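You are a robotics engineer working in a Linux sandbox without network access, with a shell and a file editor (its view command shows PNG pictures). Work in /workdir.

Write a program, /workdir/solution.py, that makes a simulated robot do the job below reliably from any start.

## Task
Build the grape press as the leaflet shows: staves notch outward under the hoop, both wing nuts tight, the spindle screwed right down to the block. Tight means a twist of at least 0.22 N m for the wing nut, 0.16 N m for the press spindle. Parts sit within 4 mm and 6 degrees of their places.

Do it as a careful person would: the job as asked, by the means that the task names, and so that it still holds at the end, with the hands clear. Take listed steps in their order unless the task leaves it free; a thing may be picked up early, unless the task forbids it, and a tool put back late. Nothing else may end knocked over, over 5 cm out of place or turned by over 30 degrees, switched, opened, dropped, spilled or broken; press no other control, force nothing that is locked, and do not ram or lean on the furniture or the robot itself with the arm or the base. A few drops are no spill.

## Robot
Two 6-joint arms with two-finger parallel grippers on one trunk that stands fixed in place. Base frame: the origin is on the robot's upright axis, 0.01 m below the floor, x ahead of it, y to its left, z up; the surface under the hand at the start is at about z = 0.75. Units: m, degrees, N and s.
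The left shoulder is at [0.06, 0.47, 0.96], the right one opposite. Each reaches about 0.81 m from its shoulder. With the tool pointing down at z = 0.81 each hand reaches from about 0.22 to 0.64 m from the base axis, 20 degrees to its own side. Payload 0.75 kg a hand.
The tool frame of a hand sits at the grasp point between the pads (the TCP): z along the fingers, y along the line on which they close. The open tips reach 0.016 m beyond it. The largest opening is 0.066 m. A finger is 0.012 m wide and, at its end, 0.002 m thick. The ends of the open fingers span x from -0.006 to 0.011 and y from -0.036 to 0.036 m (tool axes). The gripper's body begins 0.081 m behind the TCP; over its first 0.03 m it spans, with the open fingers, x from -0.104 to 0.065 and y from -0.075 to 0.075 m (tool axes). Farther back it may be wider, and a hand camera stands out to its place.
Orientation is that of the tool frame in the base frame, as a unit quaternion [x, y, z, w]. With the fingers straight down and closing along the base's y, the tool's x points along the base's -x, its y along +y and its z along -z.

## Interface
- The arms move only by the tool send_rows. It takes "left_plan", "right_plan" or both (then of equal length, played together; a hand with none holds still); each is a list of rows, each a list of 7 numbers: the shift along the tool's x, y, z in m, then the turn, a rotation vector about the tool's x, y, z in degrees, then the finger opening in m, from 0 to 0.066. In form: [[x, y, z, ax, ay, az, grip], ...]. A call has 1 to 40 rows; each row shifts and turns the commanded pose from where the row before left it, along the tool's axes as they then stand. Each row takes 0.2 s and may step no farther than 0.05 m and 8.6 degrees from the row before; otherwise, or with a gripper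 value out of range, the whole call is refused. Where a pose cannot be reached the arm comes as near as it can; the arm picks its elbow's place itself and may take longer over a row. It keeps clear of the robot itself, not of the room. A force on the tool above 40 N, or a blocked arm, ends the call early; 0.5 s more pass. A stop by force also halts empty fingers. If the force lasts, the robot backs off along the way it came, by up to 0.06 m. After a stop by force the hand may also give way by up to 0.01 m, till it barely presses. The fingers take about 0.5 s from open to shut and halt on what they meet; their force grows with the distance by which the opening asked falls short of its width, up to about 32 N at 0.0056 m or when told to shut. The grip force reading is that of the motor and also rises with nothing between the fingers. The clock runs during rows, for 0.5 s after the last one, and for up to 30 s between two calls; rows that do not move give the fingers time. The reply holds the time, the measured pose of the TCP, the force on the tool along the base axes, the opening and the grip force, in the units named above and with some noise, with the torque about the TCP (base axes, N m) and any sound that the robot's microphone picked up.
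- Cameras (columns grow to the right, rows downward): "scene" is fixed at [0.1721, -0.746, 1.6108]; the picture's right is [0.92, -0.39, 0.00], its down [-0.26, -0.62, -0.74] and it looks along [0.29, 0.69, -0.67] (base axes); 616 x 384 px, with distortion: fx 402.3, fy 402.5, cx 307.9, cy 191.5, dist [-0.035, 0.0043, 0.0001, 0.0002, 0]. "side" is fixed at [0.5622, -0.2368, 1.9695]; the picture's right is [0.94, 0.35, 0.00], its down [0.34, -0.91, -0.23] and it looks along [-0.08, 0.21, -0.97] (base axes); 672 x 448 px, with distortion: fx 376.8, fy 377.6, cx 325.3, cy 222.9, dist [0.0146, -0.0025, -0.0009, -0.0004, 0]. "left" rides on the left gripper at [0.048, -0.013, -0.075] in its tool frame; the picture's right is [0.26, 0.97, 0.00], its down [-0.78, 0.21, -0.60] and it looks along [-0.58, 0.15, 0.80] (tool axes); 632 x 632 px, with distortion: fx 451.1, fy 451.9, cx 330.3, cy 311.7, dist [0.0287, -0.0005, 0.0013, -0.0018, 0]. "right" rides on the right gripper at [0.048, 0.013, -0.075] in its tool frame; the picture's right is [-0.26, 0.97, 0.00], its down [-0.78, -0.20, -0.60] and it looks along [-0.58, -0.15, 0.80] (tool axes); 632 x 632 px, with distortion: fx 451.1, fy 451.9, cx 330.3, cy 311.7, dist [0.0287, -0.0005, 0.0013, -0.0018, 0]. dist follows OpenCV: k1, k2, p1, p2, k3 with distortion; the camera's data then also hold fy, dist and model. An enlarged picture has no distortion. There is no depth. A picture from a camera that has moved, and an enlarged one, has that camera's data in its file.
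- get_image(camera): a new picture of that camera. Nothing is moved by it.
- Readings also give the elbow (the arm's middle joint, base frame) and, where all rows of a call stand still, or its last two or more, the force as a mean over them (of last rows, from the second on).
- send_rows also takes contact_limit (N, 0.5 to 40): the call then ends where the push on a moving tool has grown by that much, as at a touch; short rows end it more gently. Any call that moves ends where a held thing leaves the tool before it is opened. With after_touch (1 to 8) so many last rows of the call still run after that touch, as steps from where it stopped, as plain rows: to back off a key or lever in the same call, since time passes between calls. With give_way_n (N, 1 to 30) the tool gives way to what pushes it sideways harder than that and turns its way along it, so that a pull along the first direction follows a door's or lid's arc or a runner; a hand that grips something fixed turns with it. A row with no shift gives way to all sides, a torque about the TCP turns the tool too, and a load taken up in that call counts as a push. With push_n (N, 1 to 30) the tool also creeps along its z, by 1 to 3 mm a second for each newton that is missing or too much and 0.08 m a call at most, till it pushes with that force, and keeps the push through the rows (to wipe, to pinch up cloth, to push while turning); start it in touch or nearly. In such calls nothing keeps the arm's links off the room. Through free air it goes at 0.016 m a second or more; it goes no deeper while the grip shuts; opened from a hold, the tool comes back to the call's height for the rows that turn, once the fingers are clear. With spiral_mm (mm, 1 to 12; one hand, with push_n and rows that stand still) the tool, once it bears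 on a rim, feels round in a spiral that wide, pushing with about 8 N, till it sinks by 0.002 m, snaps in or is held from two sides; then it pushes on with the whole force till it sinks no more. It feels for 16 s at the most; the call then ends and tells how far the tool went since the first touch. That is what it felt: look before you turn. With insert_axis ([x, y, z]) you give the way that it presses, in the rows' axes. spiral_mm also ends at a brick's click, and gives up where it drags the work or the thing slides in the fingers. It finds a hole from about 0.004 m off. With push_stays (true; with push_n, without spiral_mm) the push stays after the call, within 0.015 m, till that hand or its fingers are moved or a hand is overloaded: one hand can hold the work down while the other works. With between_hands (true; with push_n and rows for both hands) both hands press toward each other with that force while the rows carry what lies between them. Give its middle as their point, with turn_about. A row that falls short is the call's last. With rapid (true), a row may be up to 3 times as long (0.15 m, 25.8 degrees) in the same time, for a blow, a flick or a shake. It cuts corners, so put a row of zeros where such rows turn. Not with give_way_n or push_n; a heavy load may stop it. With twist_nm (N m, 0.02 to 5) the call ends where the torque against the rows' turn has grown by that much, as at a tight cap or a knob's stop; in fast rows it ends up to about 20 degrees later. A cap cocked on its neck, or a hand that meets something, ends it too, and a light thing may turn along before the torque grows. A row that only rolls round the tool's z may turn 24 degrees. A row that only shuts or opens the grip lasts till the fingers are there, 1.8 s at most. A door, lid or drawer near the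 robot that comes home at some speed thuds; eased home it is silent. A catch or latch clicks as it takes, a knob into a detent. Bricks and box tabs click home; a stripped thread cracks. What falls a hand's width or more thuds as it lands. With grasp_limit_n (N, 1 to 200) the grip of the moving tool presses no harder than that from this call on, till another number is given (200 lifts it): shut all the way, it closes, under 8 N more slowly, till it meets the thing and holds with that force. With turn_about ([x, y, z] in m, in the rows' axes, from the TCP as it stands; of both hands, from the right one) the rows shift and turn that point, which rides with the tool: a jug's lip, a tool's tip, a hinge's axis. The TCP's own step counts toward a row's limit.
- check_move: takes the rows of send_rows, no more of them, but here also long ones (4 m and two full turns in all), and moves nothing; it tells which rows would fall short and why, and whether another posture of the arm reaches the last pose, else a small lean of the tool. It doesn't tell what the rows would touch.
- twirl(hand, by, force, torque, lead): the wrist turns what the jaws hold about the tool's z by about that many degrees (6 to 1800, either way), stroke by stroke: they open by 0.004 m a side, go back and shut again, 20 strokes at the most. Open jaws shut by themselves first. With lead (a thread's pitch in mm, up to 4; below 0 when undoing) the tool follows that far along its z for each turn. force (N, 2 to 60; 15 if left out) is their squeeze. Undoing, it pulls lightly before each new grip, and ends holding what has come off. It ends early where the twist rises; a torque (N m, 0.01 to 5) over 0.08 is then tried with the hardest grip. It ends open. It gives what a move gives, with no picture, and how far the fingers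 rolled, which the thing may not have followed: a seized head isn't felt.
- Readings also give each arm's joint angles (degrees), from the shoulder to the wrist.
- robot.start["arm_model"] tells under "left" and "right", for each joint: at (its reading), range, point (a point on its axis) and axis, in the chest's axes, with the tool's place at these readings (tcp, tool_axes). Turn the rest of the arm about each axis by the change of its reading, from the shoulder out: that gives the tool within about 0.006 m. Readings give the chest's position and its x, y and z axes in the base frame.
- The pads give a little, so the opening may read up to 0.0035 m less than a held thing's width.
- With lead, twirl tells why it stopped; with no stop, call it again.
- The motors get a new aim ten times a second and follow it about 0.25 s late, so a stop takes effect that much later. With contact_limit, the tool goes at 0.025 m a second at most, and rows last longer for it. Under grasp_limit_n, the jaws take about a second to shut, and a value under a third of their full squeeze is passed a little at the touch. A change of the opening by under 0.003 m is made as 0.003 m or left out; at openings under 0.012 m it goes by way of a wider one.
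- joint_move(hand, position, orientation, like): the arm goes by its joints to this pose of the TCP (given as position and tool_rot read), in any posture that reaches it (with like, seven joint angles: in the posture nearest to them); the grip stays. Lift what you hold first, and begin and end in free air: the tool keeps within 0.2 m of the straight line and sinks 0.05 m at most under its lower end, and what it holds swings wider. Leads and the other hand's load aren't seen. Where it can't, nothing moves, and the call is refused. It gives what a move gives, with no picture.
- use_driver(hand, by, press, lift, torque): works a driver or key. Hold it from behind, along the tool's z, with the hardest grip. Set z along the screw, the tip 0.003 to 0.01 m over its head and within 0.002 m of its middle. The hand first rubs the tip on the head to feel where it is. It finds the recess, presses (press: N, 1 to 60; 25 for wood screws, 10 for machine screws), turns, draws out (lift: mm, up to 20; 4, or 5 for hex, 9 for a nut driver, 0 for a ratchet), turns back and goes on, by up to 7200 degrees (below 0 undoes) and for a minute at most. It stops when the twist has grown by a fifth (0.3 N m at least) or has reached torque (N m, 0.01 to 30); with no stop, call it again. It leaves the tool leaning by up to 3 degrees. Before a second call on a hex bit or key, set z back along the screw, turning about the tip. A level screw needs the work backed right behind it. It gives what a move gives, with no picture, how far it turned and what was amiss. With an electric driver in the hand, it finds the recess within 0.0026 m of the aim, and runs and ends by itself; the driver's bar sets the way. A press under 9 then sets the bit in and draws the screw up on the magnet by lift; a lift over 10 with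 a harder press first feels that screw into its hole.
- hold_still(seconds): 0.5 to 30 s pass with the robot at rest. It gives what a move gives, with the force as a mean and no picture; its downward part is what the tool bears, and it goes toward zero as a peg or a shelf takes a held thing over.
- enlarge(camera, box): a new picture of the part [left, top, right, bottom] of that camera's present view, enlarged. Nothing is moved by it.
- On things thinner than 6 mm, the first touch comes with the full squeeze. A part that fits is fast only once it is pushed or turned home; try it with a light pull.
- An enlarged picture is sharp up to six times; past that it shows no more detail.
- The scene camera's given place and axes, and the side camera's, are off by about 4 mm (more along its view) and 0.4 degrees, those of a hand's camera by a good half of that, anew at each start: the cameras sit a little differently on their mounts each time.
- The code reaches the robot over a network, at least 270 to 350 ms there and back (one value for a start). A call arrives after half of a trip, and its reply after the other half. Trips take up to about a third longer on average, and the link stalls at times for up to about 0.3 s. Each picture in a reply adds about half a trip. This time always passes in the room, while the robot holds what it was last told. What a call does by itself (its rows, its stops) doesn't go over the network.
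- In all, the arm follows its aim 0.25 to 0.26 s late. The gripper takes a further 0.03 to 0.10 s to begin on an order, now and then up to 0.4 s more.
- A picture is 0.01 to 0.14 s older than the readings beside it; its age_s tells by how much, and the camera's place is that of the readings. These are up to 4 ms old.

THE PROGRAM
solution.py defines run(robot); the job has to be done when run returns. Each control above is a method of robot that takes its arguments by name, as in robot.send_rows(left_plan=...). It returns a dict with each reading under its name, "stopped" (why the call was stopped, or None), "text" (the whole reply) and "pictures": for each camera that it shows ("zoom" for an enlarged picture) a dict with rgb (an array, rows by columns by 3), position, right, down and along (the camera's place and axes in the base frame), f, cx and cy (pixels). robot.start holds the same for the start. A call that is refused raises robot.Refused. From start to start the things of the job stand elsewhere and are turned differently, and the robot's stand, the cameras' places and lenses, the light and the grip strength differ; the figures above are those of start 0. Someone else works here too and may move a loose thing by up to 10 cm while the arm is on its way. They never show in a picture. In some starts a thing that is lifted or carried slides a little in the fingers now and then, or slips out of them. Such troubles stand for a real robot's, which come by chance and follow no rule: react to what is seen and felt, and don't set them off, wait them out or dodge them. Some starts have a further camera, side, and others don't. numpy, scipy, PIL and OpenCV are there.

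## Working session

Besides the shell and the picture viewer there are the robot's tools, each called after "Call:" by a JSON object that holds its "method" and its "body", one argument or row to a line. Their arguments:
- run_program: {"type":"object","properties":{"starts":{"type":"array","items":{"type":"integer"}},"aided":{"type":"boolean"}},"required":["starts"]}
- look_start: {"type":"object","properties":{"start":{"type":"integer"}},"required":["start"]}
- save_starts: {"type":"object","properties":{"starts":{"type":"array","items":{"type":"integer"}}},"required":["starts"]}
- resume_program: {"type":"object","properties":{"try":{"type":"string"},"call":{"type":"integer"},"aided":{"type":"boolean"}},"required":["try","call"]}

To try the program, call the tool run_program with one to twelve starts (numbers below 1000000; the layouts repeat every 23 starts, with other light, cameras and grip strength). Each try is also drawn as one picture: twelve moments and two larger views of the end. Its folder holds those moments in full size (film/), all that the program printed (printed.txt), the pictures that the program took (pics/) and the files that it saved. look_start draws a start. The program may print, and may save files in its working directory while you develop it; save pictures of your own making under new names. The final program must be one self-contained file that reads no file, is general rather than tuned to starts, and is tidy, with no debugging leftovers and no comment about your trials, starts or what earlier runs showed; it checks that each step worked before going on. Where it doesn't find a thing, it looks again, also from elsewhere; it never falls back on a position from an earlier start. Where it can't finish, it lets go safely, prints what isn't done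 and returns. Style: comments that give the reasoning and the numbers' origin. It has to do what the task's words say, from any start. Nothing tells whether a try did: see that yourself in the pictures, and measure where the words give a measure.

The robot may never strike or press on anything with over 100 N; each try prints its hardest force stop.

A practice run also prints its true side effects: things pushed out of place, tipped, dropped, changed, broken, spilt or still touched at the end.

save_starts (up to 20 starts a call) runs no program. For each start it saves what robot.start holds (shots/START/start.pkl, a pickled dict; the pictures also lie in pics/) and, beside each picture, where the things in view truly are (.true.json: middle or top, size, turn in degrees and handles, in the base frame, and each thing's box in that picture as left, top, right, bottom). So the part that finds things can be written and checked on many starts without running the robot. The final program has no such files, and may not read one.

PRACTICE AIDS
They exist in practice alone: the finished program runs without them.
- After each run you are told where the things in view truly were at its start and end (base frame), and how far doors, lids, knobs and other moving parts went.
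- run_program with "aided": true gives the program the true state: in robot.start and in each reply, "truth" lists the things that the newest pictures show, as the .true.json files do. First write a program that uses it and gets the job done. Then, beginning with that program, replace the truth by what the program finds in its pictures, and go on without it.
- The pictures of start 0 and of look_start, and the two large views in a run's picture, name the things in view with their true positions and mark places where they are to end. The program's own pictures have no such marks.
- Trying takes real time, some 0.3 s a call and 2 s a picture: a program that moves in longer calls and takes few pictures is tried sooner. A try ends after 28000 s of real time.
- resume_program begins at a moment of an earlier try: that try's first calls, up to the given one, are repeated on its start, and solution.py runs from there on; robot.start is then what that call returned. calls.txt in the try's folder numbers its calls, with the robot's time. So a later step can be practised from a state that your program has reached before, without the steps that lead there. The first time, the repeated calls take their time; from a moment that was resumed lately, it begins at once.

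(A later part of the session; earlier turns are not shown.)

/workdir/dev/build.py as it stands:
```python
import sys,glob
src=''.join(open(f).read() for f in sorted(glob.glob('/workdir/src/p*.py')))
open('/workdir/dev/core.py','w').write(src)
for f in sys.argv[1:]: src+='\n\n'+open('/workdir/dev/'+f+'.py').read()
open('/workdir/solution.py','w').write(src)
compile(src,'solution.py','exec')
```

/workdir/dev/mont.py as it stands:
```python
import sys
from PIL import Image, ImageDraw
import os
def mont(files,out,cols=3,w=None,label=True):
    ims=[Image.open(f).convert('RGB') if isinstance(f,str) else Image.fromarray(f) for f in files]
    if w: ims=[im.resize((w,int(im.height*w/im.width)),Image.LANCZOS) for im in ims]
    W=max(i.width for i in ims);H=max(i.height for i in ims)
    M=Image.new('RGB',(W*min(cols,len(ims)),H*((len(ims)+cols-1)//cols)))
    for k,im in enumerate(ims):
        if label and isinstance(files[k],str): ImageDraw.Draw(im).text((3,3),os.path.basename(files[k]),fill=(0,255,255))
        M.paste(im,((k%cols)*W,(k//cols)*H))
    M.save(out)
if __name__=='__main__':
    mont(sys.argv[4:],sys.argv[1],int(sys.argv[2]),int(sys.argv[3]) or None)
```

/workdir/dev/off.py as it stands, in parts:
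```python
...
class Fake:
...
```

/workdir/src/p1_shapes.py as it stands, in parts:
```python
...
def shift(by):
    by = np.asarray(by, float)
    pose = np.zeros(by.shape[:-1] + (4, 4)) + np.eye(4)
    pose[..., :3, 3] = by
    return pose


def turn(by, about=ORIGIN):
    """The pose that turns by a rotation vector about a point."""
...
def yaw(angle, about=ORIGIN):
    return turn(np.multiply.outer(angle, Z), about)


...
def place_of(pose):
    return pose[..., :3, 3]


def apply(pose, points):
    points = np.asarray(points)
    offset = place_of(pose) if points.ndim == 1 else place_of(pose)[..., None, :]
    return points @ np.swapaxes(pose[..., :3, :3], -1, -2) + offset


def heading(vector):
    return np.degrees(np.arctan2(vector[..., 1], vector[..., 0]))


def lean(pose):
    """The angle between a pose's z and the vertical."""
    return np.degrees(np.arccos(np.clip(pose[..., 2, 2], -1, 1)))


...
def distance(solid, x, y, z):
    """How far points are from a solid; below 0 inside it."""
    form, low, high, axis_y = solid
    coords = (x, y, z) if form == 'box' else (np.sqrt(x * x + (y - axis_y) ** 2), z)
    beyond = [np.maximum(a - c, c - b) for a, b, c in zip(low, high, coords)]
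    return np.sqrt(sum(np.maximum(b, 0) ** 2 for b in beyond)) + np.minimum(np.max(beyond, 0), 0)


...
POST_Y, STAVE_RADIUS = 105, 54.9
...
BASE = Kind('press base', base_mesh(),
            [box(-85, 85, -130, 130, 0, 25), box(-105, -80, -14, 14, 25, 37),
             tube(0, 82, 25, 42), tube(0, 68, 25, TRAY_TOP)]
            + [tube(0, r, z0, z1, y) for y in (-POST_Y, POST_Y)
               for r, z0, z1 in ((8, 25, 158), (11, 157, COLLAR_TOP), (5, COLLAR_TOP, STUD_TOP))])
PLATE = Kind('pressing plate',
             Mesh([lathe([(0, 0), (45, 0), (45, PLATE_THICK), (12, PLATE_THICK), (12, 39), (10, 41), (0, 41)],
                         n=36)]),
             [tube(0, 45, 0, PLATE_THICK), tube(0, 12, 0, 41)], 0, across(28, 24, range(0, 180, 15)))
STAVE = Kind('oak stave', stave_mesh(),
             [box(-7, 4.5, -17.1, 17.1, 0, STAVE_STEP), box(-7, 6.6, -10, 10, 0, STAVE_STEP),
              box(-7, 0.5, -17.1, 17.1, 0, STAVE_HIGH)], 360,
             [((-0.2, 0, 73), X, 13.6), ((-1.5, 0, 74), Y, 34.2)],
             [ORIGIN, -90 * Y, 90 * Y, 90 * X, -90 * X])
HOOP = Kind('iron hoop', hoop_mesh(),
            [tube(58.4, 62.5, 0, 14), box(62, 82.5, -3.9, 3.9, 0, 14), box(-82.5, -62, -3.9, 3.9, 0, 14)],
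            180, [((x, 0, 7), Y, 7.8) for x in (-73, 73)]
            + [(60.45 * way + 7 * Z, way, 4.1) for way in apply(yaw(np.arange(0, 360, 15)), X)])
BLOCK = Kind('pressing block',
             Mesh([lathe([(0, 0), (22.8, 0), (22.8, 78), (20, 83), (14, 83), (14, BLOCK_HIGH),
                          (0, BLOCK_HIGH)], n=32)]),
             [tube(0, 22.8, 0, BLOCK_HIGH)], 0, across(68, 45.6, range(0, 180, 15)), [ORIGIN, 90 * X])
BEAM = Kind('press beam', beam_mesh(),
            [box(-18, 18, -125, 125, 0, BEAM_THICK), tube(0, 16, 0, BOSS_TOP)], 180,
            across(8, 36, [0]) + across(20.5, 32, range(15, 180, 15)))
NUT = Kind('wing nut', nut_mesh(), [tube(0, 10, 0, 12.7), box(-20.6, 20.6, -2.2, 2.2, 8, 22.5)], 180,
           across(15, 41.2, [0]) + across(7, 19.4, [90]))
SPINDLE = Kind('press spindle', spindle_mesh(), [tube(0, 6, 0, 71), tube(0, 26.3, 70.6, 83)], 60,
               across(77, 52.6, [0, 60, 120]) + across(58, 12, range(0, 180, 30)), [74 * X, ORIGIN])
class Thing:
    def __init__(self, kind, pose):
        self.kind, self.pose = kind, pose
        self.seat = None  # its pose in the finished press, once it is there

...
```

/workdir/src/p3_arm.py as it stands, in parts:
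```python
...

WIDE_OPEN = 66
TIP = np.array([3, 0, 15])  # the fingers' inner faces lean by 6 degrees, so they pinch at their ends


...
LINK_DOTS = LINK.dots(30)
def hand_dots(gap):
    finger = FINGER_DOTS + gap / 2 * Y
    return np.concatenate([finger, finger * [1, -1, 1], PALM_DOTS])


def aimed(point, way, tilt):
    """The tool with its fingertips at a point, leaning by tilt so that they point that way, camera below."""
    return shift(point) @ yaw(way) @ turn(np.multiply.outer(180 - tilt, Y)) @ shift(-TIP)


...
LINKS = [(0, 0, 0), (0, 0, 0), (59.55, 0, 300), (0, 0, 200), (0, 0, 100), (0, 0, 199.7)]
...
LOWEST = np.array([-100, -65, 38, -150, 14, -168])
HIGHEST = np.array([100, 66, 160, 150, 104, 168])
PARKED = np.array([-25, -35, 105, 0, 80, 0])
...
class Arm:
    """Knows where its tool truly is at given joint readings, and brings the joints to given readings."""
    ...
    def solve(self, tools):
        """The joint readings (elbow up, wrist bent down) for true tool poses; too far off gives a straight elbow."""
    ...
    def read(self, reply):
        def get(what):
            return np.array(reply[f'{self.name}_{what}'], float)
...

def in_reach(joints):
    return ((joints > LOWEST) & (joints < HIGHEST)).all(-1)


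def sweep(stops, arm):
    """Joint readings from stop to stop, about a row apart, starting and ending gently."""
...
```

```bash
cd /workdir/src && cat > p4_plan.py <<'E'


# ---------------------------------------------------------------------------------------------
# Planning. Costs have no unit: about 1 is "a little awkward", infinite is "can't be done".
# ---------------------------------------------------------------------------------------------

AMPLE = 25  # room enough for fast moves, in which the soft arm is off its path by up to 15 mm
RUNG = 15  # between the heights of a way up
REGRASP_COST = 8
# Dots stand farther apart behind the fingertips, and a wrong angle tells more there.
HAND_SLACK = np.clip(0.07 * (16 - hand_dots(0)[:, 2]), 0, 6)


def room(points, things, slack=0):
    """For each thing (row) and each set of points (column), their distance, up to AMPLE."""
    out = np.full((len(things), len(points)), float(AMPLE))
    points, slack = np.float32(points), np.broadcast_to(slack, points.shape[:2])
    low, high = points.min((0, 1)), points.max((0, 1))
    for gaps, thing in zip(out, things):
        mesh = thing.kind.mesh
        if norm(thing.middle - np.clip(thing.middle, low, high)) < mesh.radius + AMPLE:
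            local = apply(np.float32(inv(thing.pose)), points)
            near = (abs(local - np.float32(mesh.middle)) < np.ptp(mesh.corners, axis=0) / 2 + AMPLE).all(-1)
            apart = np.min([distance(solid, *local[near].T) for solid in thing.kind.solids], 0)
            np.minimum.at(gaps, np.nonzero(near)[0], apart - slack[near])
    return out


def strain(joints, give=0):
    """The cost of postures near a straight elbow or wrist, or near the end of the wrist's roll."""
    excess = [(60 - joints[..., 2]) / 12, (35 - joints[..., 4]) / 12, (abs(joints[..., 5]) - 145) / 15]
    return np.where(in_reach(joints, give), (np.maximum(excess, 0) ** 2).sum(0), np.inf)


def crowding(gap):
    return np.where(gap > 1, (5 / np.maximum(gap, 1)) ** 2, np.inf)


def grasp_cost(arm, tools, give=0):
    """The cost of pinching from above with a level closing line, obstacles aside."""
    cost = np.full(tools.shape[:-2], np.inf)
    fair = (tools[..., 2, 2] < -0.1 + 0.02 * give) & (abs(tools[..., 2, 1]) < 0.14 + 0.02 * give)
    if fair.any():
        # The camera sees a held thing best from below the fingers, with the tool leaning by some 30 degrees.
        tilt = np.degrees(np.arctan2(-tools[fair][:, 2, 0], -tools[fair][:, 2, 2]))
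        cost[fair] = strain(arm.solve(tools[fair]), give) + ((tilt - 30) / 35) ** 2
    return cost


def grasps_of(kind):
    """Tool poses in a thing's frame, all round each pinch, and their widths."""
    tools, widths = [], []
    for (point, line, width), sign in itertools.product(kind.pinches, (1, -1)):
        tools.append(aimed(point, heading(sign * line) - 90, np.arange(-180, 180, 10)))
        widths += [width] * len(tools[-1])
    return np.concatenate(tools), np.array(widths)


def way_up(arm, tool):
    """Joint readings from a tool pose upward, a rung apart, and how many of them lie straight above it.

    Where straight up is out of reach, the shoulder alone lifts on.
    """
    joints = arm.solve(shift(np.arange(20)[:, None] * RUNG * Z) @ tool)
    straight = max(1, int(np.cumprod(in_reach(joints, 6)).sum()))
    joints[straight:] = joints[straight - 1]
    joints[straight:, 1] -= np.arange(1, 21 - straight) * np.degrees(RUNG / norm(place_of(tool) - arm.shoulder))
    return joints, straight


# One carry: the tool's pose in the thing's frame, the pinch's width, where the thing is to go,
# and the number of that goal (None for a spot on the table).
Carry = namedtuple('Carry', 'cost arm grasp width target goal')


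class Scene:
    """What stands where, and which moves that leaves."""

    def __init__(self, arms, base):
        self.arms, self.base, self.things = arms, base, [base]
        self.table = base.pose[2, 3]

    def others(self, *left_out):
        held = [arm.held for arm in self.arms]
        return [thing for thing in self.things if thing not in left_out and thing not in held]

    def bodies(self, *left_out):
        return [thing.body for thing in self.others(*left_out)]

    def leeway(self, arm, joints):
        """For each posture, the room round forearm, open hand and what it holds."""
        frames = arm.frames(joints)
        dots = [hand_dots(arm.gap), apply(arm.in_hand, arm.held.kind.dots)] if arm.held else [hand_dots(WIDE_OPEN)]
        points = np.concatenate([apply(frames[5], np.concatenate(dots)), apply(frames[2], LINK_DOTS)], 1)
        return np.minimum(room(points, self.others()).min(0), points[..., 2].min(1) - self.table)

    def route(self, arm, tool):
        """Joint readings that take the arm to a tool pose: up as far as needed, across, and down."""
        up, down = (way_up(arm, end)[0] for end in (arm.tool, tool))
        # Along the way the arm needs to be no freer than it ever gets above its ends.
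        free = [self.leeway(arm, way) for way in (up, down)]
        needed = min(AMPLE, *(gaps.max() for gaps in free)) - 2
        first, last = (np.flatnonzero(gaps > needed)[::2] for gaps in free)
        for i, j in sorted(itertools.product(first, last), key=lambda pair: sum(pair) + max(pair)):
            across = sweep([up[i], down[j]], arm)
            if self.leeway(arm, np.linspace(up[i], down[j], 2 * len(across))).min() > needed - 1:
                return np.concatenate([up[1:i + 1], across, down[:j][::-1]])
        return np.concatenate([up[1:], sweep([up[-1], PARKED, down[-1]], arm), down[-2::-1]])

    def passage(self, arm, tool, opening, thing, things):
        """The least room that each of the things leaves for the hand and a thing in it on the way up."""
        joints, straight = way_up(arm, tool)
        tools = arm.frames(joints[:10])[5]
        hand = room(apply(tools[[0, 2, 5]], hand_dots(opening)), things, HAND_SLACK).min(1)
        # Straight up, a thing slides out of whatever it sits in; from there on it must be free.
        load = room(apply(tools[min(straight, 10) - 1:] @ inv(tool) @ thing.pose, thing.kind.dots), things).min(1)
        return np.minimum(hand, 2 * (load - 4))

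    def obstacle_cost(self, arm, grasp, opening, kind, pose, others):
        thing, tool = Thing(kind, pose), pose @ grasp
        points = apply(tool[None], hand_dots(min(opening, WIDE_OPEN)))
        if (min(room(points, [thing], HAND_SLACK / 2).min(), (points[0, :, 2] - HAND_SLACK).min() - self.table) < -0.5
                or room(points, others, HAND_SLACK).min() < 1):
            return np.inf
        return float(crowding(self.passage(arm, tool, min(opening, WIDE_OPEN), thing, others).min()))

    def spots(self, thing):
        """Poses on free patches of the table, within easy reach, in which a thing can be set down."""
        places = np.array([(x, y, self.table + 10) for x in range(290, 600, 30) for y in range(-420, 421, 30)])
        size = norm(thing.kind.mesh.corners[:, :2], axis=1).max() + (25 if thing.kind is SPINDLE else 0)
        disc = np.concatenate([apply(yaw(np.arange(0, 360, 15)), r * X) for r in np.linspace(5, size + 30, 5)])
        gaps = [room(places[:, None] + rings, self.others(thing)).min(0) for rings in (disc * size / (size + 30), disc)]
        reach = norm([places - arm.shoulder for arm in self.arms], axis=2)
        cost = crowding(gaps[0] / 3) + crowding(gaps[1] + 30) * 50 + np.maximum(240 + size - places[:, 0], 0) / 10
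        chosen = []
        for wanted in (reach.max(0), reach[0], reach[1]) * 2:  # handy for both arms, for the left, for the right
            best = np.argmin(cost + ((wanted - 480) / 80) ** 2)
            if np.isfinite(cost[best]):
                chosen.append(places[best] - 10 * Z)
            cost = np.where(norm(places - places[best], axis=1) < 70, np.inf, cost)
        rests = [thing.kind.rests[0]]
        if thing.rest is not None and abs(lean(thing.rest) - lean(rests[0])) > 45 and thing.kind is not SPINDLE:
            rests.append(thing.rest)
        turns = yaw(np.arange(0, 360 if lean(np.array(rests)).max() > 10 else thing.kind.period or 1, 15))
        return np.array([shift(place) @ way @ rest for place in chosen for way in turns for rest in rests]
                        ).reshape(-1, 4, 4)

    def plan(self, thing, goals, goal_costs=0, limit=np.inf):
        """The first carry of the cheapest way to get a thing to one of the goals, or None.

        Costs start out without obstacles; those of the best way are filled in until it stays the best.
        """
        others = self.others(thing)
        holder = next((arm for arm in self.arms if arm.held is thing), None)
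        grasps, widths = grasps_of(thing.kind)
        if holder:  # the grasp it has counts as one more, and may go a little past the limits
            grasps, widths = np.concatenate([grasps, inv(holder.in_hand)[None]]), np.r_[widths, holder.gap]
        first_spot = 1 + len(goals)
        best = None
        for regrasp in (False, True):
            if regrasp and limit < REGRASP_COST + np.min(goal_costs):
                break
            poses = np.concatenate([thing.pose[None], goals] + ([self.spots(thing)] if regrasp else []))
            cost = np.stack([grasp_cost(arm, poses[:, None] @ grasps) for arm in self.arms], 1)  # pose, arm, grasp
            if holder:
                cost[0], cost[..., -1] = np.inf, np.inf
                cost[:, self.arms.index(holder), -1] = np.r_[0, grasp_cost(holder, poses[1:] @ grasps[-1], 6)]
            cost[1:first_spot] += np.reshape(goal_costs, (-1, 1, 1))
            checked = {(0, self.arms.index(holder), len(grasps) - 1)} if holder else set()
            while True:
                last = cost[1:first_spot].min(0)
                onward = np.r_[np.inf, np.zeros(len(goals)), REGRASP_COST + (cost[first_spot:] + last).min((1, 2))]
                total = cost[0] + cost + onward[:, None, None]
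                stop, arm, grasp = np.unravel_index(total.argmin(), total.shape)
                if total.min() >= limit:
                    break
                nodes = [(0, arm, grasp), (stop, arm, grasp)]
                if stop >= first_spot:
                    second = np.unravel_index((cost[stop] + last).argmin(), last.shape)
                    nodes += [(stop, *second), (1 + cost[1:first_spot, second[0], second[1]].argmin(), *second)]
                if checked.issuperset(nodes):
                    limit = total.min()
                    best = Carry(limit, self.arms[arm], grasps[grasp], widths[grasp], poses[stop],
                                 stop - 1 if stop < first_spot else None)
                    break
                for node in set(nodes) - checked:
                    opening = widths[node[2]] + (LET_GO if 0 < node[0] < first_spot else STRADDLE)
                    cost[node] += self.obstacle_cost(self.arms[node[1]], grasps[node[2]], opening, thing.kind,
                                                     poses[node[0]], others)
                    checked.add(node)
        return best

    def pocket_costs(self, pockets):
        """For each set of filled pockets (as bits), the least cost of filling the rest.

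        Staves that are in get in the hand's way at the other pockets, so the order matters.
        """
        staves = [Thing(STAVE, pocket) for pocket in pockets]
        fixed = [thing for thing in self.things if thing.kind is not STAVE]
        grasps, widths = grasps_of(STAVE)
        loose = np.array([thing.middle for thing in self.things if thing.kind is STAVE])
        filled = (np.arange(256)[:, None] >> np.arange(8)) % 2 == 1
        step = np.full((256, 8), 1000.0)
        for arm, (k, stave) in itertools.product(self.arms, enumerate(staves)):
            # An arm that is far from the staves has to be handed each one.
            fetch = REGRASP_COST * np.mean(norm(loose - arm.shoulder, axis=1) > 700) / 2
            costs = fetch + grasp_cost(arm, stave.pose @ grasps)
            for g in np.flatnonzero(np.isfinite(costs)):
                gaps = self.passage(arm, stave.pose @ grasps[g], widths[g] + LET_GO, stave, staves + fixed)
                gap = np.minimum(np.where(filled, gaps[:8], AMPLE).min(1), gaps[8:].min())
                step[:, k] = np.minimum(step[:, k], costs[g] + crowding(gap))
        rest = np.zeros(256)
        for bits in range(254, -1, -1):
            rest[bits] = min(step[bits, k] + rest[bits | 1 << k] for k in np.flatnonzero(~filled[bits]))
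        return rest

    def viewpoints(self, arm, body, near):
        """Tool poses from which the hand's camera sees a body, the closest to it and to a posture first."""
        mesh, pose = body
        point = apply(pose, mesh.middle)
        ways = heading(point - arm.shoulder) + np.arange(-160, 161, 20)
        away, way, tilt = (a.ravel() for a in np.meshgrid([0, 40, 90, 160], ways, np.arange(-10, 71, 10)))
        tools = gazing(arm, point, max(140, 2.2 * mesh.radius + 50) + away, way, tilt)
        joints = arm.solve(tools)
        cost = strain(joints) / 2 + away / 50 + ((tilt - 25) / 30) ** 2 + abs(joints - near).max(1) / 40
        ends = np.linspace(0, 0.9, 10)[:, None]
        for k in np.argsort(cost)[:np.isfinite(cost).sum()]:
            sight = point + (place_of(tools[k] @ arm.mount) - point) * (1 - ends)
            blockers = [thing for thing in self.others() if thing.seat is None and norm(thing.middle - point) > 20]
            if self.leeway(arm, joints[k:k + 1])[0] >= AMPLE - 1 and room(sight[None], blockers).min(initial=9) > 5:
                yield tools[k]


def gazing(arm, point, away, way, tilt):
    """Tool poses with a point so far from the camera, in the upper half of its picture, clear of the fingers."""
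    seen = apply(arm.mount, np.multiply.outer(away, [0, -0.27, 0.96]))
    return aimed(point, way, tilt) @ shift(TIP - seen)
E
python3 - <<'E'
s=open('p3_arm.py').read()
s=s.replace("""def in_reach(joints):
    return ((joints > LOWEST) & (joints < HIGHEST)).all(-1)""","""def in_reach(joints, give=0):
    return ((joints > LOWEST - give) & (joints < HIGHEST + give / 2)).all(-1)""")
s=s.replace("""WIDE_OPEN = 66
""","""WIDE_OPEN = 66
STRADDLE, LET_GO = 14, 5  # how much wider than a thing the fingers open to take it, and to leave it
""")
open('p3_arm.py','w').write(s)
s=open('p1_shapes.py').read()
s=s.replace("""        self.seat = None""","""        self.rest = None  # which of its kind's rests it last had on the table
        self.seat = None""")
open('p1_shapes.py','w').write(s)
E
cat > /workdir/dev/plantest.py <<'E'
from off import *
LAY=pickle.load(open('/workdir/dev/layouts.pkl','rb'))
KINDS={k.name:k for k in(PLATE,STAVE,HOOP,BLOCK,BEAM,NUT,SPINDLE)}
st=pickle.load(open('/workdir/shots/0/start.pkl','rb'))
def make(s):
    arms=[Arm(Fake(st),h) for h in('left','right')];P=LAY[s]['press'];sc=Scene(arms,Thing(BASE,P))
    for t in LAY[s]['things']:
        k=KINDS.get(t['name'])
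        if k:
            th=Thing(k,shift([t['centre'][0]*1000,t['centre'][1]*1000,sc.table])@yaw(t['yaw']+(90 if k in(HOOP,BEAM) else 0))@k.rests[0]);sc.things.append(th)
    return sc
def desc(c,th):
    f=lambda T:f"{np.degrees(np.arctan2(-T[2,0],-T[2,2])):.0f}"
    return f"{c.arm.name[0]}{c.width:.0f}/{f(th.pose@c.grasp)}"+(f">{f(c.target@c.grasp)}" if th.kind is SPINDLE else '')
def do(sc,th,goals,gc=0):
    o=''
    for i in range(3):
        c=sc.plan(th,goals,gc)
        if c is None: th.pose=goals[np.argmin(gc)];th.seat=th.pose;return o+'FAIL',int(np.argmin(gc))
        o+=desc(c,th)+(f'({c.cost:.0f})' if i==0 else '')+('+' if c.goal is None else '');th.pose=c.target
        if c.goal is not None: th.seat=th.pose;return o,c.goal
if __name__=='__main__':
  for s in map(int,sys.argv[1:]):
    t=time.time();sc=make(s);P=sc.base.pose;get=lambda k:[t for t in sc.things if t.kind is k and t.seat is None]
    ring=lambda z,step,y=0:P@shift([0,y,z])@yaw(np.arange(0,360,step))
    o=['P '+do(sc,get(PLATE)[0],ring(50,15))[0]+' S']
    pk=P@yaw(np.arange(8)*45)@shift([STAVE_RADIUS,0,32]);rest=sc.pocket_costs(pk);bits=0;o[0]+=f'[{rest[0]:.0f}]'
    for i in range(8):
        gc=np.array([np.inf if bits>>k&1 else rest[bits|1<<k] for k in range(8)]);gc-=gc.min();lim=np.inf;best=get(STAVE)[0]
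        for th in get(STAVE):
            c=sc.plan(th,pk,gc,lim)
            if c: lim=c.cost;best=th
        d,k=do(sc,best,pk,gc);bits|=1<<k;o.append(f'{k}:{d}')
    for n,k,g in(('H',HOOP,ring(113,180)),('B',BLOCK,ring(61,15)),('Be',BEAM,ring(161.3,180)),('N',NUT,ring(186,15,105)),('N',NUT,ring(186,15,-105)),('Sp',SPINDLE,ring(181,15))): o.append(n+' '+do(sc,get(k)[0],g)[0])
    print(s,f'{time.time()-t:.0f}s',' '.join(o),flush=True)
E
cd /workdir; python3 dev/build.py; cd dev; export OMP_NUM_THREADS=1; (timeout 500 python3 plantest.py 0 2 5 11 > /tmp/o1 2>&1 &) ; timeout 500 python3 plantest.py 13 20 22 30; sleep 5; cat /tmp/o1
```

```text
13 11s P r24/30(0) S[1019] 7:l34/40(3) 5:l14/40(8) 4:l14/30(10) 3:l34/60(8) 1:l14/30(11)+r34/30 6:l14/30(1005)+r34/70 2:l34/70(1001) 0:FAIL H l4/30(8)+r8/30 B r46/50(1) Be r32/30(0) N r41/50(1) N r41/30(0) Sp r53/-14>60(2)
20 6s P r24/50(2) S[4021] 3:l34/40(1000) 6:l34/30(1004)+r14/50 4:l14/30(1005)+r34/50 5:l34/30(1005)+r34/70 0:FAIL 1:FAIL 2:FAIL 7:FAIL H l4/40(9)+r8/40 B FAIL Be FAIL N r41/30(8)+l41/40 N r41/20(9)+r41/40 Sp r12/36>36(11)+r53/-4>70
22 12s P l24/40(0) S[2013] 7:l34/40(2) 2:l14/50(1000) 6:l14/60(1000) 5:l14/30(1000) 4:l14/30(1004) 3:l34/40(1000) 0:FAIL 1:FAIL H l4/30(8)+l8/30 B r46/30(0) Be r32/40(0) N r19/50(4) N r41/40(0) Sp r53/-4>70(2)
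30 8s P r24/40(0) S[2035] 0:l34/30(12)+r34/70 5:l14/50(1001) 6:l14/30(1005)+r34/70 2:l34/30(1008)+l14/70 3:l34/50(1001) 4:l34/30(1005)+r34/50 1:FAIL 7:FAIL H l8/40(9)+r8/30 B r46/40(1) Be r32/40(1) N r19/30(9)+l41/40 N r41/40(0) Sp r53/6>80(3)
0 11s P l24/30(0) S[1016] 1:l14/30(14)+r34/50 7:l34/30(1) 6:l14/50(1000) 5:l14/30(1000) 2:l14/50(1000) 3:l14/20(1000) 4:l14/30(1008)+l14/10 0:FAIL H l8/20(0) B r46/50(1) Be r32/40(1) N r19/30(8)+l41/30 N r19/30(0) Sp r53/-14>60(2)
2 9s P r24/30(0) S[1034] 1:r34/30(7) 6:r34/70(10) 5:l14/30(15)+r14/30 0:l34/30(15)+r14/30 2:l14/30(1005)+r14/50 3:l34/50(1002) 4:l34/30(1005)+r14/10 7:FAIL H FAIL B r46/30(0) Be r32/40(2) N r41/40(0) N r19/30(0) Sp r53/-4>70(2)
5 5s P r24/60(2) S[10] 7:l34/30(1) 1:l34/20(2) 0:l14/20(6) 6:l14/50(1) 5:l14/30(1) 4:l14/30(3) 3:l14/10(4) 2:l14/30(13)+l34/70 H l8/30(0) B r46/50(1) Be r32/50(2) N r19/30(8)+l41/30 N r41/40(0) Sp r12/26>26(10)+l53/-4>70
11 8s P r24/40(0) S[2021] 6:r14/50(9) 5:l14/50(13) 1:l34/30(21)+r34/-40 3:l34/40(1000) 4:l34/60(1001) 2:l14/30(1009)+l34/70 0:FAIL 7:FAIL H l4/30(8)+r8/30 B r46/40(0) Be r32/50(4) N r41/60(3) N r19/30(0) Sp r53/-14>60(2)
```

```bash
cd /workdir/src && cat > /workdir/dev/ed.py <<'E'
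def sub(f,a,b,n=1):
    import glob
    f=glob.glob('/workdir/src/'+f+'*.py')[0] if '/' not in f else f
    s=open(f).read();assert s.count(a)>=1 and (n==0 or s.count(a)==n),(f,s.count(a),a[:80]);open(f,'w').write(s.replace(a,b))
def between(f,a,z,b):
    "replace from the start of a up to (not including) z"
    import glob
    f=glob.glob('/workdir/src/'+f+'*.py')[0] if '/' not in f else f
    s=open(f).read();assert s.count(a)==1,(f,s.count(a),a);i=s.index(a);j=s.index(z,i+1) if z else len(s);open(f,'w').write(s[:i]+b+s[j:])
E
cd /workdir/dev; python3 - <<'E'
from ed import *
sub('p1',"[((-0.2, 0, 73), X, 13.6), ((-1.5, 0, 74), Y, 34.2)],","""[((-0.4, y, 73), X, 13.6) for y in (-9, 0, 9)] + [((-3, y, 88.5), X, 8) for y in (-6, 0, 6)]
             + [((-1.5, 0, 74), Y, 34.2), ((-4.3, 0, 89), Y, 34.2)],""")
sub('p4',"""        load = room(apply(tools[min(straight, 10) - 1:] @ inv(tool) @ thing.pose, thing.kind.dots), things).min(1)
        return np.minimum(hand, 2 * (load - 4))""","""        load = room(apply(tools[min(straight, 9):] @ inv(tool) @ thing.pose, thing.kind.dots), things).min(1)
        return np.minimum(hand, load - 2)""")
sub('/workdir/dev/plantest.py',"{c.width:.0f}/","{c.width:.0f}{'t' if apply(c.grasp,TIP)[2]>85 else ''}/")
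E
python3 build.py; export OMP_NUM_THREADS=1; (timeout 500 python3 plantest.py 0 1 2 3 5 7 11 > /tmp/o1 2>&1 &) ; timeout 500 python3 plantest.py 13 15 18 19 20 22 30; sleep 8; cat /tmp/o1
```

```text
13 21s P r24/30(0) S[42] 3:l34t/30(4) 4:l8t/30(5) 7:l34t/40(5) 5:l8t/40(5) 6:l8t/30(9)+r8t/30 1:l8t/30(9)+r34t/40 2:l8t/30(31) 0:l34/30(35)+r8t/40 H l4/30(8)+r8/30 B r46/50(1) Be r32/30(0) N r41/50(1) N r41/30(0) Sp r53/-14>60(2)
15 24s P r24/40(0) S[2017] 3:l34t/30(1000) 5:r34t/30(1000) 4:l34/60(1001) 6:l8t/30(1005)+r8t/40 1:l14/30(1005)+r34t/40 2:l34t/30(1009)+l8t/50 0:FAIL 7:FAIL H l4/40(9)+r8/30 B r46/40(0) Be r32/40(2) N r41/60(4) N r41/20(0) Sp r53/-14>60(4)
18 24s P r24/30(0) S[1025] 5:r8t/40(2) 3:l34/50(5) 4:l8t/30(10)+r8t/30 1:l34/30(10)+r34t/30 2:l8t/30(1003)+r8t/30 7:l14/30(1004)+r34t/40 6:l14/30(1005)+r8t/30 0:FAIL H FAIL B r46/30(0) Be r32/30(0) N r19/40(1) N r19/30(0) Sp r53/36>36(10)+r53/-4>70
19 42s P r24/40(0) S[2016] 1:r34t/40(997) 5:l8t/50(1001) 3:l34t/40(1000) 6:l8t/30(1005)+r8t/30 4:l8t/30(1005)+r8t/30 2:l8t/30(1009)+l34/70 0:FAIL 7:FAIL H l4/30(8)+r8/30 B r46/30(0) Be r32/40(1) N r41/50(2) N r19/30(0) Sp r53/-14>60(3)
20 20s P r24/50(2) S[3023] 2:l14/60(1002) 5:l14/50(1003) 3:l34/50(1002) 6:l34/30(1004)+r8t/40 4:l14/30(1005)+r34/50 0:FAIL 1:FAIL 7:FAIL H l4/40(9)+r8/40 B FAIL Be FAIL N r41/30(8)+l41/40 N r41/20(9)+r41/40 Sp r12/36>36(11)+r53/-4>70
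22 13s P l24/40(0) S[1011] 3:l34t/30(4) 7:l34t/40(4) 6:l8t/60(5) 5:l8t/30(4) 4:l8t/30(4) 1:l14/30(9)+r34t/40 2:l8t/30(1000) 0:FAIL H l4/30(8)+l8/30 B r46/30(0) Be r32/40(0) N r19/50(4) N r41/40(0) Sp r53/-4>70(2)
30 21s P r24/40(0) S[2026] 1:l34/30(1004)+r34t/50 5:l14/50(1000) 6:l14/30(1004)+r8t/40 2:l34/30(1008)+l14/60 3:l34/50(1004) 4:l34t/30(1004)+r8t/40 0:FAIL 7:FAIL H l8/40(9)+r8/30 B r46/40(1) Be r32/40(1) N r19/30(9)+l41/40 N r41/40(0) Sp r53/6>80(3)
0 12s P l24/30(0) S[15] 7:l34t/30(5) 2:l8t/30(5) 3:l14/30(5) 6:l8t/40(5) 5:l8t/30(5) 4:l8t/30(5) 0:l8t/40(6) 1:l14/40(15)+l8t/-20 H l8/20(0) B r46/50(1) Be r32/40(1) N r19/30(8)+l41/30 N r19/30(0) Sp r53/-14>60(2)
1 13s P r24/40(0) S[1013] 5:l8t/40(5) 7:l34t/50(5) 3:l34t/30(4) 4:l8t/40(5) 6:l34/30(9)+r8t/30 1:l14/30(9)+r34t/40 2:l34/70(1004) 0:FAIL H l4/30(8)+r8/30 B r46/30(0) Be r32/40(0) N r19/50(7) N r19/30(0) Sp r53/-4>70(2)
2 16s P r24/30(0) S[31] 1:r34t/30(2) 4:r34t/50(4) 3:l34/50(8) 6:l8t/30(10)+r8t/30 5:l8t/30(10)+r8t/30 2:l34t/30(10)+r8t/40 0:l34/30(10)+r8t/40 7:l34/40(11)+r8t/10 H FAIL B r46/30(0) Be r32/40(2) N r41/40(0) N r19/30(1) Sp r53/-4>70(2)
3 16s P r24/30(0) S[26] 5:l14/40(5) 3:l34t/30(5) 4:l8t/40(5) 1:l34t/30(9)+r34t/30 2:l34/70(6) 7:l34t/30(9)+r34t/30 0:l14/30(9)+r8t/30 6:l14/30(9)+r8t/30 H l4/40(9)+r8/30 B r46/30(0) Be r32/30(0) N r19/40(1) N r41/20(0) Sp r53/-4>70(2)
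5 12s P r24/60(2) S[2] 1:l34/30(1) 7:l34t/30(0) 0:l8t/30(0) 6:l8t/30(0) 5:l8t/30(0) 2:l8t/30(0) 4:l8t/30(0) 3:l8t/20(1) H l8/30(0) B r46/50(1) Be r32/50(2) N r19/30(8)+l41/30 N r41/40(0) Sp r12/26>26(10)+l53/-4>70
7 10s P r24/40(1) S[1015] 3:l34t/30(6) 1:l14/30(11)+r34t/50 2:l8t/40(2) 5:l8t/30(3) 4:l8t/30(2) 7:l14/30(10)+l34t/40 6:l14/30(1004)+r8t/40 0:FAIL H l8/30(0) B r46/40(1) Be r32/40(1) N r19/20(8)+l41/30 N r19/30(1) Sp r53/-4>70(2)
11 27s P r24/40(0) S[2018] 6:r8t/40(997) 5:l14/40(1000) 3:l34t/30(1000) 4:l8t/40(1001) 1:l14/30(1004)+r34t/40 2:l8t/50(1002) 0:FAIL 7:FAIL H l4/30(8)+r8/30 B r46/40(0) Be r32/50(4) N r41/60(3) N r19/30(0) Sp r53/-14>60(2)
```

```bash
cd /workdir/dev; python3 - <<'E'
from ed import *
between('p4','def way_up(','# One carry','''def way_up(arm, tool, foot=TIP):
    """Joint readings that take a point of the tool, the foot of what it holds, straight up rung by rung.

    Where the elbow would have to straighten, the tool leans back about that point instead: a degree
    gains some 4 mm. High up, where that no longer helps, the shoulder alone lifts on.
    """
    wrist = apply(tool, np.negative(LINKS[5]))
    shoulder = arm.shoulder + arm.faults[:3]
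    leans = turn(np.outer(np.arange(0, 25, 0.25), apply(yaw(heading(wrist - shoulder)), -Y)), apply(tool, foot))
    rises = np.arange(20)[:, None] * RUNG * Z
    near = norm(apply(leans, wrist) + rises[:, None] - shoulder, axis=2) < max(587, norm(wrist - shoulder) + 2)
    joints = arm.solve(shift(rises) @ leans[near.argmax(1)] @ tool)
    last = int(np.cumprod((near.any(1) & in_reach(joints, 8))[1:]).sum())
    joints[last:] = joints[last]
    joints[last:, 1] -= np.arange(20 - last) * np.degrees(RUNG / norm(place_of(tool) - shoulder))
    return joints


''')
sub('p4',"up, down = (way_up(arm, end)[0] for end in (arm.tool, tool))","up, down = (way_up(arm, end, place_of(arm.in_hand) if arm.held else TIP) for end in (arm.tool, tool))")
between('p4','    def passage(','    def spots','''    def obstacle_cost(self, arm, grasp, opening, kind, pose, others):
        points = apply(STEPS_UP @ pose @ grasp, hand_dots(min(opening, WIDE_OPEN)))
        own = room(points, [Thing(kind, pose)], HAND_SLACK / 2).min()
        if min(own, (points[0, :, 2] - HAND_SLACK).min() - self.table) < -0.5:
            return np.inf
        return float(crowding(room(points, others, HAND_SLACK).min()))

''')
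sub('p4',"gaps = self.passage(arm, stave.pose @ grasps[g], widths[g] + LET_GO, stave, staves + fixed)","""points = apply(STEPS_UP @ stave.pose @ grasps[g], hand_dots(widths[g] + LET_GO))
                gaps = room(points, staves + fixed, HAND_SLACK).min(1)""")
sub('p4',"REGRASP_COST = 8\n","REGRASP_COST = 8\nSTEPS_UP = shift(np.outer([0, 25], Z))  # the hand comes and goes from straight above\n")
E
python3 build.py; export OMP_NUM_THREADS=1; (timeout 500 python3 plantest.py 0 1 2 3 7 11 23 > /tmp/o1 2>&1 &) ; timeout 500 python3 plantest.py 13 15 18 19 20 22 30; sleep 8; cat /tmp/o1
```

```text
13 14s P r24/30(0) S[42] 3:l34t/30(4) 4:l8t/30(5) 7:l34t/40(5) 5:l8t/40(5) 6:l8t/30(9)+r8t/30 1:l8t/30(9)+r34t/40 2:l8t/30(31) 0:l34/30(35)+r8t/40 H l4/30(8)+r8/30 B r46/50(1) Be r32/30(0) N r41/50(1) N r41/30(0) Sp r53/-14>60(2)
15 16s P r24/40(0) S[2016] 3:l34t/30(1000) 5:r34t/30(1000) 4:l34/60(1001) 6:l8t/30(1005)+r8t/40 1:l14/30(1005)+r34t/40 2:l8t/40(1002) 0:FAIL 7:FAIL H l4/40(9)+r8/30 B r46/40(0) Be r32/40(2) N r41/60(4) N r41/20(0) Sp r53/-14>60(4)
18 16s P r24/30(0) S[1025] 5:r8t/40(2) 3:l34/50(5) 4:l8t/30(9)+r8t/30 1:l34/30(9)+r34t/30 2:l8t/30(1003)+r8t/30 7:l14/30(1004)+r34t/40 6:l14/30(1005)+r8t/30 0:FAIL H FAIL B r46/30(0) Be r32/30(0) N r19/40(1) N r19/30(0) Sp r53/36>36(10)+r53/-4>70
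19 29s P r24/40(0) S[2016] 1:r34t/40(997) 5:l8t/50(1001) 3:l34t/40(1000) 6:l8t/30(1005)+r8t/30 4:l8t/30(1005)+r8t/30 2:l8t/30(1008)+r8t/40 0:FAIL 7:FAIL H l4/30(8)+r8/30 B r46/30(0) Be r32/40(1) N r41/50(2) N r19/30(0) Sp r53/-14>60(3)
20 14s P r24/50(2) S[3023] 2:l14/60(1002) 5:l14/50(1003) 3:l34/50(1002) 6:l34/30(1004)+r8t/40 4:l14/30(1005)+r34/50 0:FAIL 1:FAIL 7:FAIL H l4/40(9)+r8/40 B FAIL Be FAIL N r41/30(8)+l41/40 N r41/20(9)+r41/40 Sp r12/36>36(11)+r53/-4>70
22 8s P l24/40(0) S[1011] 3:l34t/30(4) 7:l34t/40(4) 6:l8t/60(5) 5:l8t/30(4) 4:l8t/30(4) 1:l14/30(9)+r34t/40 2:l8t/30(1000) 0:FAIL H l4/30(8)+l8/30 B r46/30(0) Be r32/40(0) N r19/50(4) N r41/40(0) Sp r53/-4>70(2)
30 15s P r24/40(0) S[2026] 1:l34/30(1004)+r34t/50 5:l14/50(1000) 6:l14/30(1004)+r8t/40 2:l34/30(1008)+l14/60 3:l34/50(1004) 4:l34t/30(1004)+r8t/40 0:FAIL 7:FAIL H l8/40(9)+r8/30 B r46/40(1) Be r32/40(1) N r19/30(9)+l41/40 N r41/40(0) Sp r53/6>80(3)
0 7s P l24/30(0) S[13] 7:l34t/30(5) 2:l8t/30(5) 3:l14/30(5) 6:l8t/40(5) 5:l8t/30(5) 4:l8t/30(5) 0:l8t/40(5) 1:l14/40(15)+l8t/-20 H l8/20(0) B r46/50(1) Be r32/40(1) N r19/30(8)+l41/30 N r19/30(0) Sp r53/-14>60(2)
1 8s P r24/40(0) S[1013] 5:l8t/40(5) 7:l34t/50(5) 3:l34t/30(4) 4:l8t/40(5) 6:l34/30(9)+r8t/30 1:l14/30(9)+r34t/40 2:l34/70(1004) 0:FAIL H l4/30(8)+r8/30 B r46/30(0) Be r32/40(0) N r19/50(7) N r19/30(0) Sp r53/-4>70(2)
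2 11s P r24/30(0) S[31] 1:r34t/30(2) 4:r34t/50(4) 3:l34/50(8) 6:l8t/30(10)+r8t/30 5:l8t/30(10)+r8t/30 2:l34t/30(10)+r8t/40 0:l34/30(10)+r8t/40 7:l34/40(11)+r8t/10 H FAIL B r46/30(0) Be r32/40(2) N r41/40(0) N r19/30(0) Sp r53/-4>70(2)
3 10s P r24/30(0) S[24] 3:l34t/30(5) 5:l8t/40(5) 4:l8t/40(5) 1:l34t/30(9)+r34t/30 2:l34/70(6) 7:l34t/30(9)+r34t/30 0:l14/30(9)+r8t/30 6:l14/30(9)+r8t/30 H l4/40(9)+r8/30 B r46/30(0) Be r32/30(0) N r19/40(1) N r41/20(0) Sp r53/-4>70(2)
7 7s P r24/40(1) S[1015] 3:l34t/30(6) 1:l14/30(11)+r34t/50 2:l8t/40(2) 5:l8t/30(3) 4:l8t/30(2) 7:l14/30(10)+l34t/40 6:l14/30(1004)+r8t/40 0:FAIL H l8/30(0) B r46/40(1) Be r32/40(1) N r19/20(8)+l41/30 N r19/30(1) Sp r53/-4>70(2)
11 19s P r24/40(0) S[2017] 6:r8t/40(997) 5:l14/40(1000) 3:l34t/30(1000) 4:l8t/40(1000) 1:l14/30(1004)+r34t/40 2:l34/70(1002) 0:FAIL 7:FAIL H l4/30(8)+r8/30 B r46/40(0) Be r32/50(4) N r41/60(3) N r19/30(0) Sp r53/-14>60(2)
23 9s P r24/40(0) S[1024] 1:r34t/50(5) 5:l8t/40(5) 4:l14/40(11) 2:l8t/40(9) 7:l34t/30(17)+l34t/50 6:l14/30(1004)+r8t/40 3:l8t/50(1006)+r8t/40 0:FAIL H l8/40(1) B r46/40(1) Be r32/40(0) N r19/30(8)+l41/30 N r19/30(0) Sp r53/-4>70(2)
```

```bash
cd /workdir/dev; python3 - <<'E'
from ed import *
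sub('p4',"""            np.minimum.at(gaps""","""            if thing.kind is STAVE and thing.seat is not None:
                apart += 2.5  # loose in its pocket, its top gives way by 4 mm to a fingertip
            np.minimum.at(gaps""")
sub('p3',"STRADDLE, LET_GO = 14, 5","STRADDLE, LET_GO = 14, 4")
E
python3 build.py; export OMP_NUM_THREADS=1; (timeout 500 python3 plantest.py 0 1 2 3 7 11 23 | sed 's/ H .*//' > /tmp/o1 2>&1 &) ; timeout 500 python3 plantest.py 13 15 18 19 20 22 30 | sed 's/ H .*//'; sleep 8; cat /tmp/o1
```

```text
13 12s P r24/30(0) S[1012] 3:l34t/30(4) 5:l8t/40(5) 4:l8t/30(4) 7:l34t/40(5) 6:l8t/30(8)+r8t/30 1:l8t/30(8)+r34t/40 0:l14/30(25)+r8t/40 2:l8t/30(1)
15 15s P r24/40(0) S[2016] 3:l34t/30(1000) 5:r34t/30(1000) 4:l34/50(999) 6:l8t/30(1005)+r8t/40 1:l34t/30(1005)+r34t/40 0:l8t/30(45)+r34t/-50 2:l34/70(1001) 7:FAIL
18 16s P r24/30(0) S[1025] 5:r8t/40(2) 3:l34/50(5) 1:l14/30(9)+r34t/30 0:l14/30(28)+r34t/40 6:l8t/30(11)+r8t/30 2:l14/30(11)+r8t/30 4:l14/30(11)+r8t/30 7:l14/40(12)+r8t/10
19 27s P r24/40(0) S[2016] 1:r34t/40(997) 0:l14/30(30)+r34t/40 5:l8t/50(1001) 3:l34t/40(1000) 2:l34t/60(1000) 6:l8t/30(1005)+r8t/30 4:l14/30(1005)+r8t/30 7:FAIL
20 16s P r24/50(2) S[3023] 2:l14/60(1002) 3:l34/40(997) 5:l8t/50(1002) 6:l34/30(1003)+r8t/50 4:l14/30(1003)+r34/50 0:FAIL 1:FAIL 7:FAIL
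22 8s P l24/40(0) S[1011] 3:l34t/30(4) 7:l34t/40(4) 6:l8t/60(5) 5:l8t/30(4) 4:l8t/30(4) 1:l14/30(9)+r34t/40 0:l34t/-50(34) 2:l8t/40(9)+l8t/30
30 18s P r24/40(0) S[2026] 1:l34/30(1004)+r34t/50 5:l14/50(1000) 6:l14/30(1004)+r8t/40 2:l34/30(1008)+l14/60 3:l34/40(998) 4:l34t/30(1004)+r8t/40 0:FAIL 7:FAIL
0 8s P l24/30(0) S[13] 7:l34t/30(5) 2:l8t/30(5) 3:l14/30(5) 6:l8t/40(5) 5:l8t/30(5) 4:l8t/30(5) 0:l8t/40(5) 1:l14/40(15)+l8t/-20
1 8s P r24/40(0) S[1013] 5:l8t/40(5) 7:l34t/50(5) 3:l34t/30(4) 4:l8t/40(5) 6:l34/30(8)+r8t/30 1:l14/30(9)+r34t/40 0:l14/30(31)+r34t/40 2:l34t/60(3)
2 11s P r24/30(0) S[31] 1:r34t/30(2) 4:r34t/50(4) 3:l34/50(5) 2:l8t/30(10)+r8t/40 6:l8t/30(10)+r8t/30 5:l34t/30(10)+r8t/30 0:l34/30(10)+r8t/40 7:l34/40(11)+r8t/10
3 9s P r24/30(0) S[24] 5:l14/40(5) 3:l34t/30(5) 4:l8t/40(5) 1:l34t/30(9)+r34t/30 2:l8t/50(5) 7:l34t/30(9)+r34t/30 6:l14/30(8)+r8t/30 0:l14/30(8)+r8t/30
7 7s P r24/40(1) S[1015] 3:l34t/30(6) 1:l14/30(11)+r34t/50 2:l8t/30(2) 5:l8t/30(3) 4:l8t/30(2) 7:l14/30(10)+l34t/40 0:l14/30(44)+l34t/-50 6:l14/40(10)+r8t/40
11 21s P r24/40(0) S[2016] 6:r8t/40(997) 5:l14/40(1000) 3:l34t/30(1000) 4:l8t/40(1000) 1:l14/30(1004)+r34t/40 0:l14/30(44)+r34t/-50 2:l34t/60(1000) 7:FAIL
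23 8s P r24/40(0) S[1024] 1:r34t/50(5) 5:l8t/40(5) 4:l14/40(11) 2:l8t/40(9) 7:l34t/30(13)+l34t/50 3:l34t/30(998) 6:l8t/50(1006)+r8t/40 0:FAIL
```

```bash
cd /workdir/dev; python3 - <<'E'
from ed import *
sub('p4',"staves = [Thing(STAVE, pocket) for pocket in pockets]","staves = [Thing(STAVE, pocket, pocket) for pocket in pockets]")
sub('p1',"""    def __init__(self, kind, pose):
        self.kind, self.pose = kind, pose""","""    def __init__(self, kind, pose, seat=None):
        self.kind, self.pose = kind, pose""")
sub('p1',"self.seat = None  #","self.seat = seat  #")
E
python3 build.py; export OMP_NUM_THREADS=1; cat > /tmp/a.py <<'E'
import sys;sys.path.insert(0,'/workdir/dev')
from off import *
pk=yaw(np.arange(8)*45)@shift([STAVE_RADIUS,0,32]);N=[Thing(STAVE,pk[1]),Thing(STAVE,pk[7])]
for name,p,way,w in[('in',(-4.3,0,89),0,34.2),('in',(-4.5,0,74),0,34.2),('in',(-1.5,0,74),0,34.2),('out',(-1.5,0,74),180,34.2),('out',(0,0,74),180,34.2),('out',(-4.3,0,89),180,34.2),('th',(-3,0,88.5),90,8),('th',(-3,6,88.5),90,8),('th',(-.4,9,73),90,13.6)]:
    print(name,p,np.array([room(apply((pk[0]@aimed(p,way,t))[None],hand_dots(w+4)),N,HAND_SLACK).min() for t in range(10,90,10)]))
E
python3 /tmp/a.py;(timeout 500 python3 plantest.py 1 7 11 23 | sed 's/ H .*//' > /tmp/o1 2>&1 &) ; timeout 500 python3 plantest.py 15 19 20 30 | sed 's/ H .*//'; sleep 1; cat /tmp/o1
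```

```text
in (-4.3, 0, 89) [-1.14 -1.59 -1.45 -1.37 -1.7  -1.66 -1.85 -1.68]
in (-4.5, 0, 74) [-4.27 -4.51 -4.24 -4.73 -4.55 -2.91 -2.58 -1.54]
in (-1.5, 0, 74) [-4.67 -4.46 -4.14 -4.42 -4.75 -4.64 -3.53 -2.64]
out (-1.5, 0, 74) [-4.24 -2.94 -0.81  2.07  3.11  3.53  4.03  4.58]
out (0, 0, 74) [-3.9  -1.88  0.52  3.16  4.17  4.59  5.09  5.64]
out (-4.3, 0, 89) [-0.85 -0.03  0.59  1.09  1.2   1.55  2.05  2.6 ]
th (-3, 0, 88.5) [11.98  9.47  6.13  2.83  1.15 -3.   -4.51 -5.76]
th (-3, 6, 88.5) [ 8.8  10.3  10.67  7.81  2.53 -2.91 -5.96 -6.83]
th (-0.4, 9, 73) [ 3.07  6.63  3.24 -2.52 -6.49 -6.45 -8.61 -8.81]
15 17s P r24/40(0) S[1039] 0:l34t/30(996)+r34t/60 5:r34t/30(1000) 3:l34t/30(1000) 2:l8t/50(1000) 4:l34/50(1001) 6:l8t/30(1005)+r8t/40 1:l34t/30(1005)+r34t/40 7:FAIL
19 29s P r24/40(0) S[1038] 0:r34t/50(995) 3:l34t/40(1000) 5:l8t/50(1001) 2:l34t/60(1003) 4:l8t/30(1005)+r8t/30 6:l8t/30(1005)+r8t/30 1:l14/30(1005)+r34t/40 7:FAIL
20 14s P r24/50(2) S[3018] 5:l14/50(1001) 2:l14/60(1002) 3:l34/40(1000) 4:l8t/30(1004)+r34/50 6:l8t/30(1004)+r8t/50 0:FAIL 1:FAIL 7:FAIL
30 15s P r24/40(0) S[2024] 1:l34/30(1004)+r34t/50 5:l14/50(1000) 6:l14/30(1004)+r8t/40 2:l34/30(1008)+l14/60 3:l34/40(1000) 4:l34t/30(1004)+r8t/40 0:FAIL 7:FAIL
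1 10s P r24/40(0) S[40] 5:l8t/40(5) 7:l34t/50(5) 3:l34t/30(7) 4:l8t/40(7) 6:l34/30(11)+r8t/30 1:l14/30(11)+r34t/40 2:l34t/60(29) 0:l14/30(31)+r34t/40
7 9s P r24/40(1) S[46] 3:l34t/30(6) 4:l8t/30(8) 1:l14/30(11)+r34t/50 2:l8t/30(11) 5:l8t/30(11) 7:l14/30(19)+l34t/40 6:l14/30(35)+r8t/40 0:l14/40(45)+l34t/-50
11 19s P r24/40(0) S[1042] 6:r8t/40(990) 2:l14/50(994) 5:l14/40(974) 3:l34/40(974) 4:l8t/40(978) 0:l14/30(986)+r34t/50 1:l14/30(1004)+r34t/40 7:FAIL
23 6s P r24/40(0) S[1023] 1:r34t/50(5) 5:l8t/40(5) 2:l8t/40(6) 4:l34/50(6) 3:l34t/30(13) 7:l14/30(21)+l34t/50 6:l8t/50(1006)+r8t/40 0:FAIL
```

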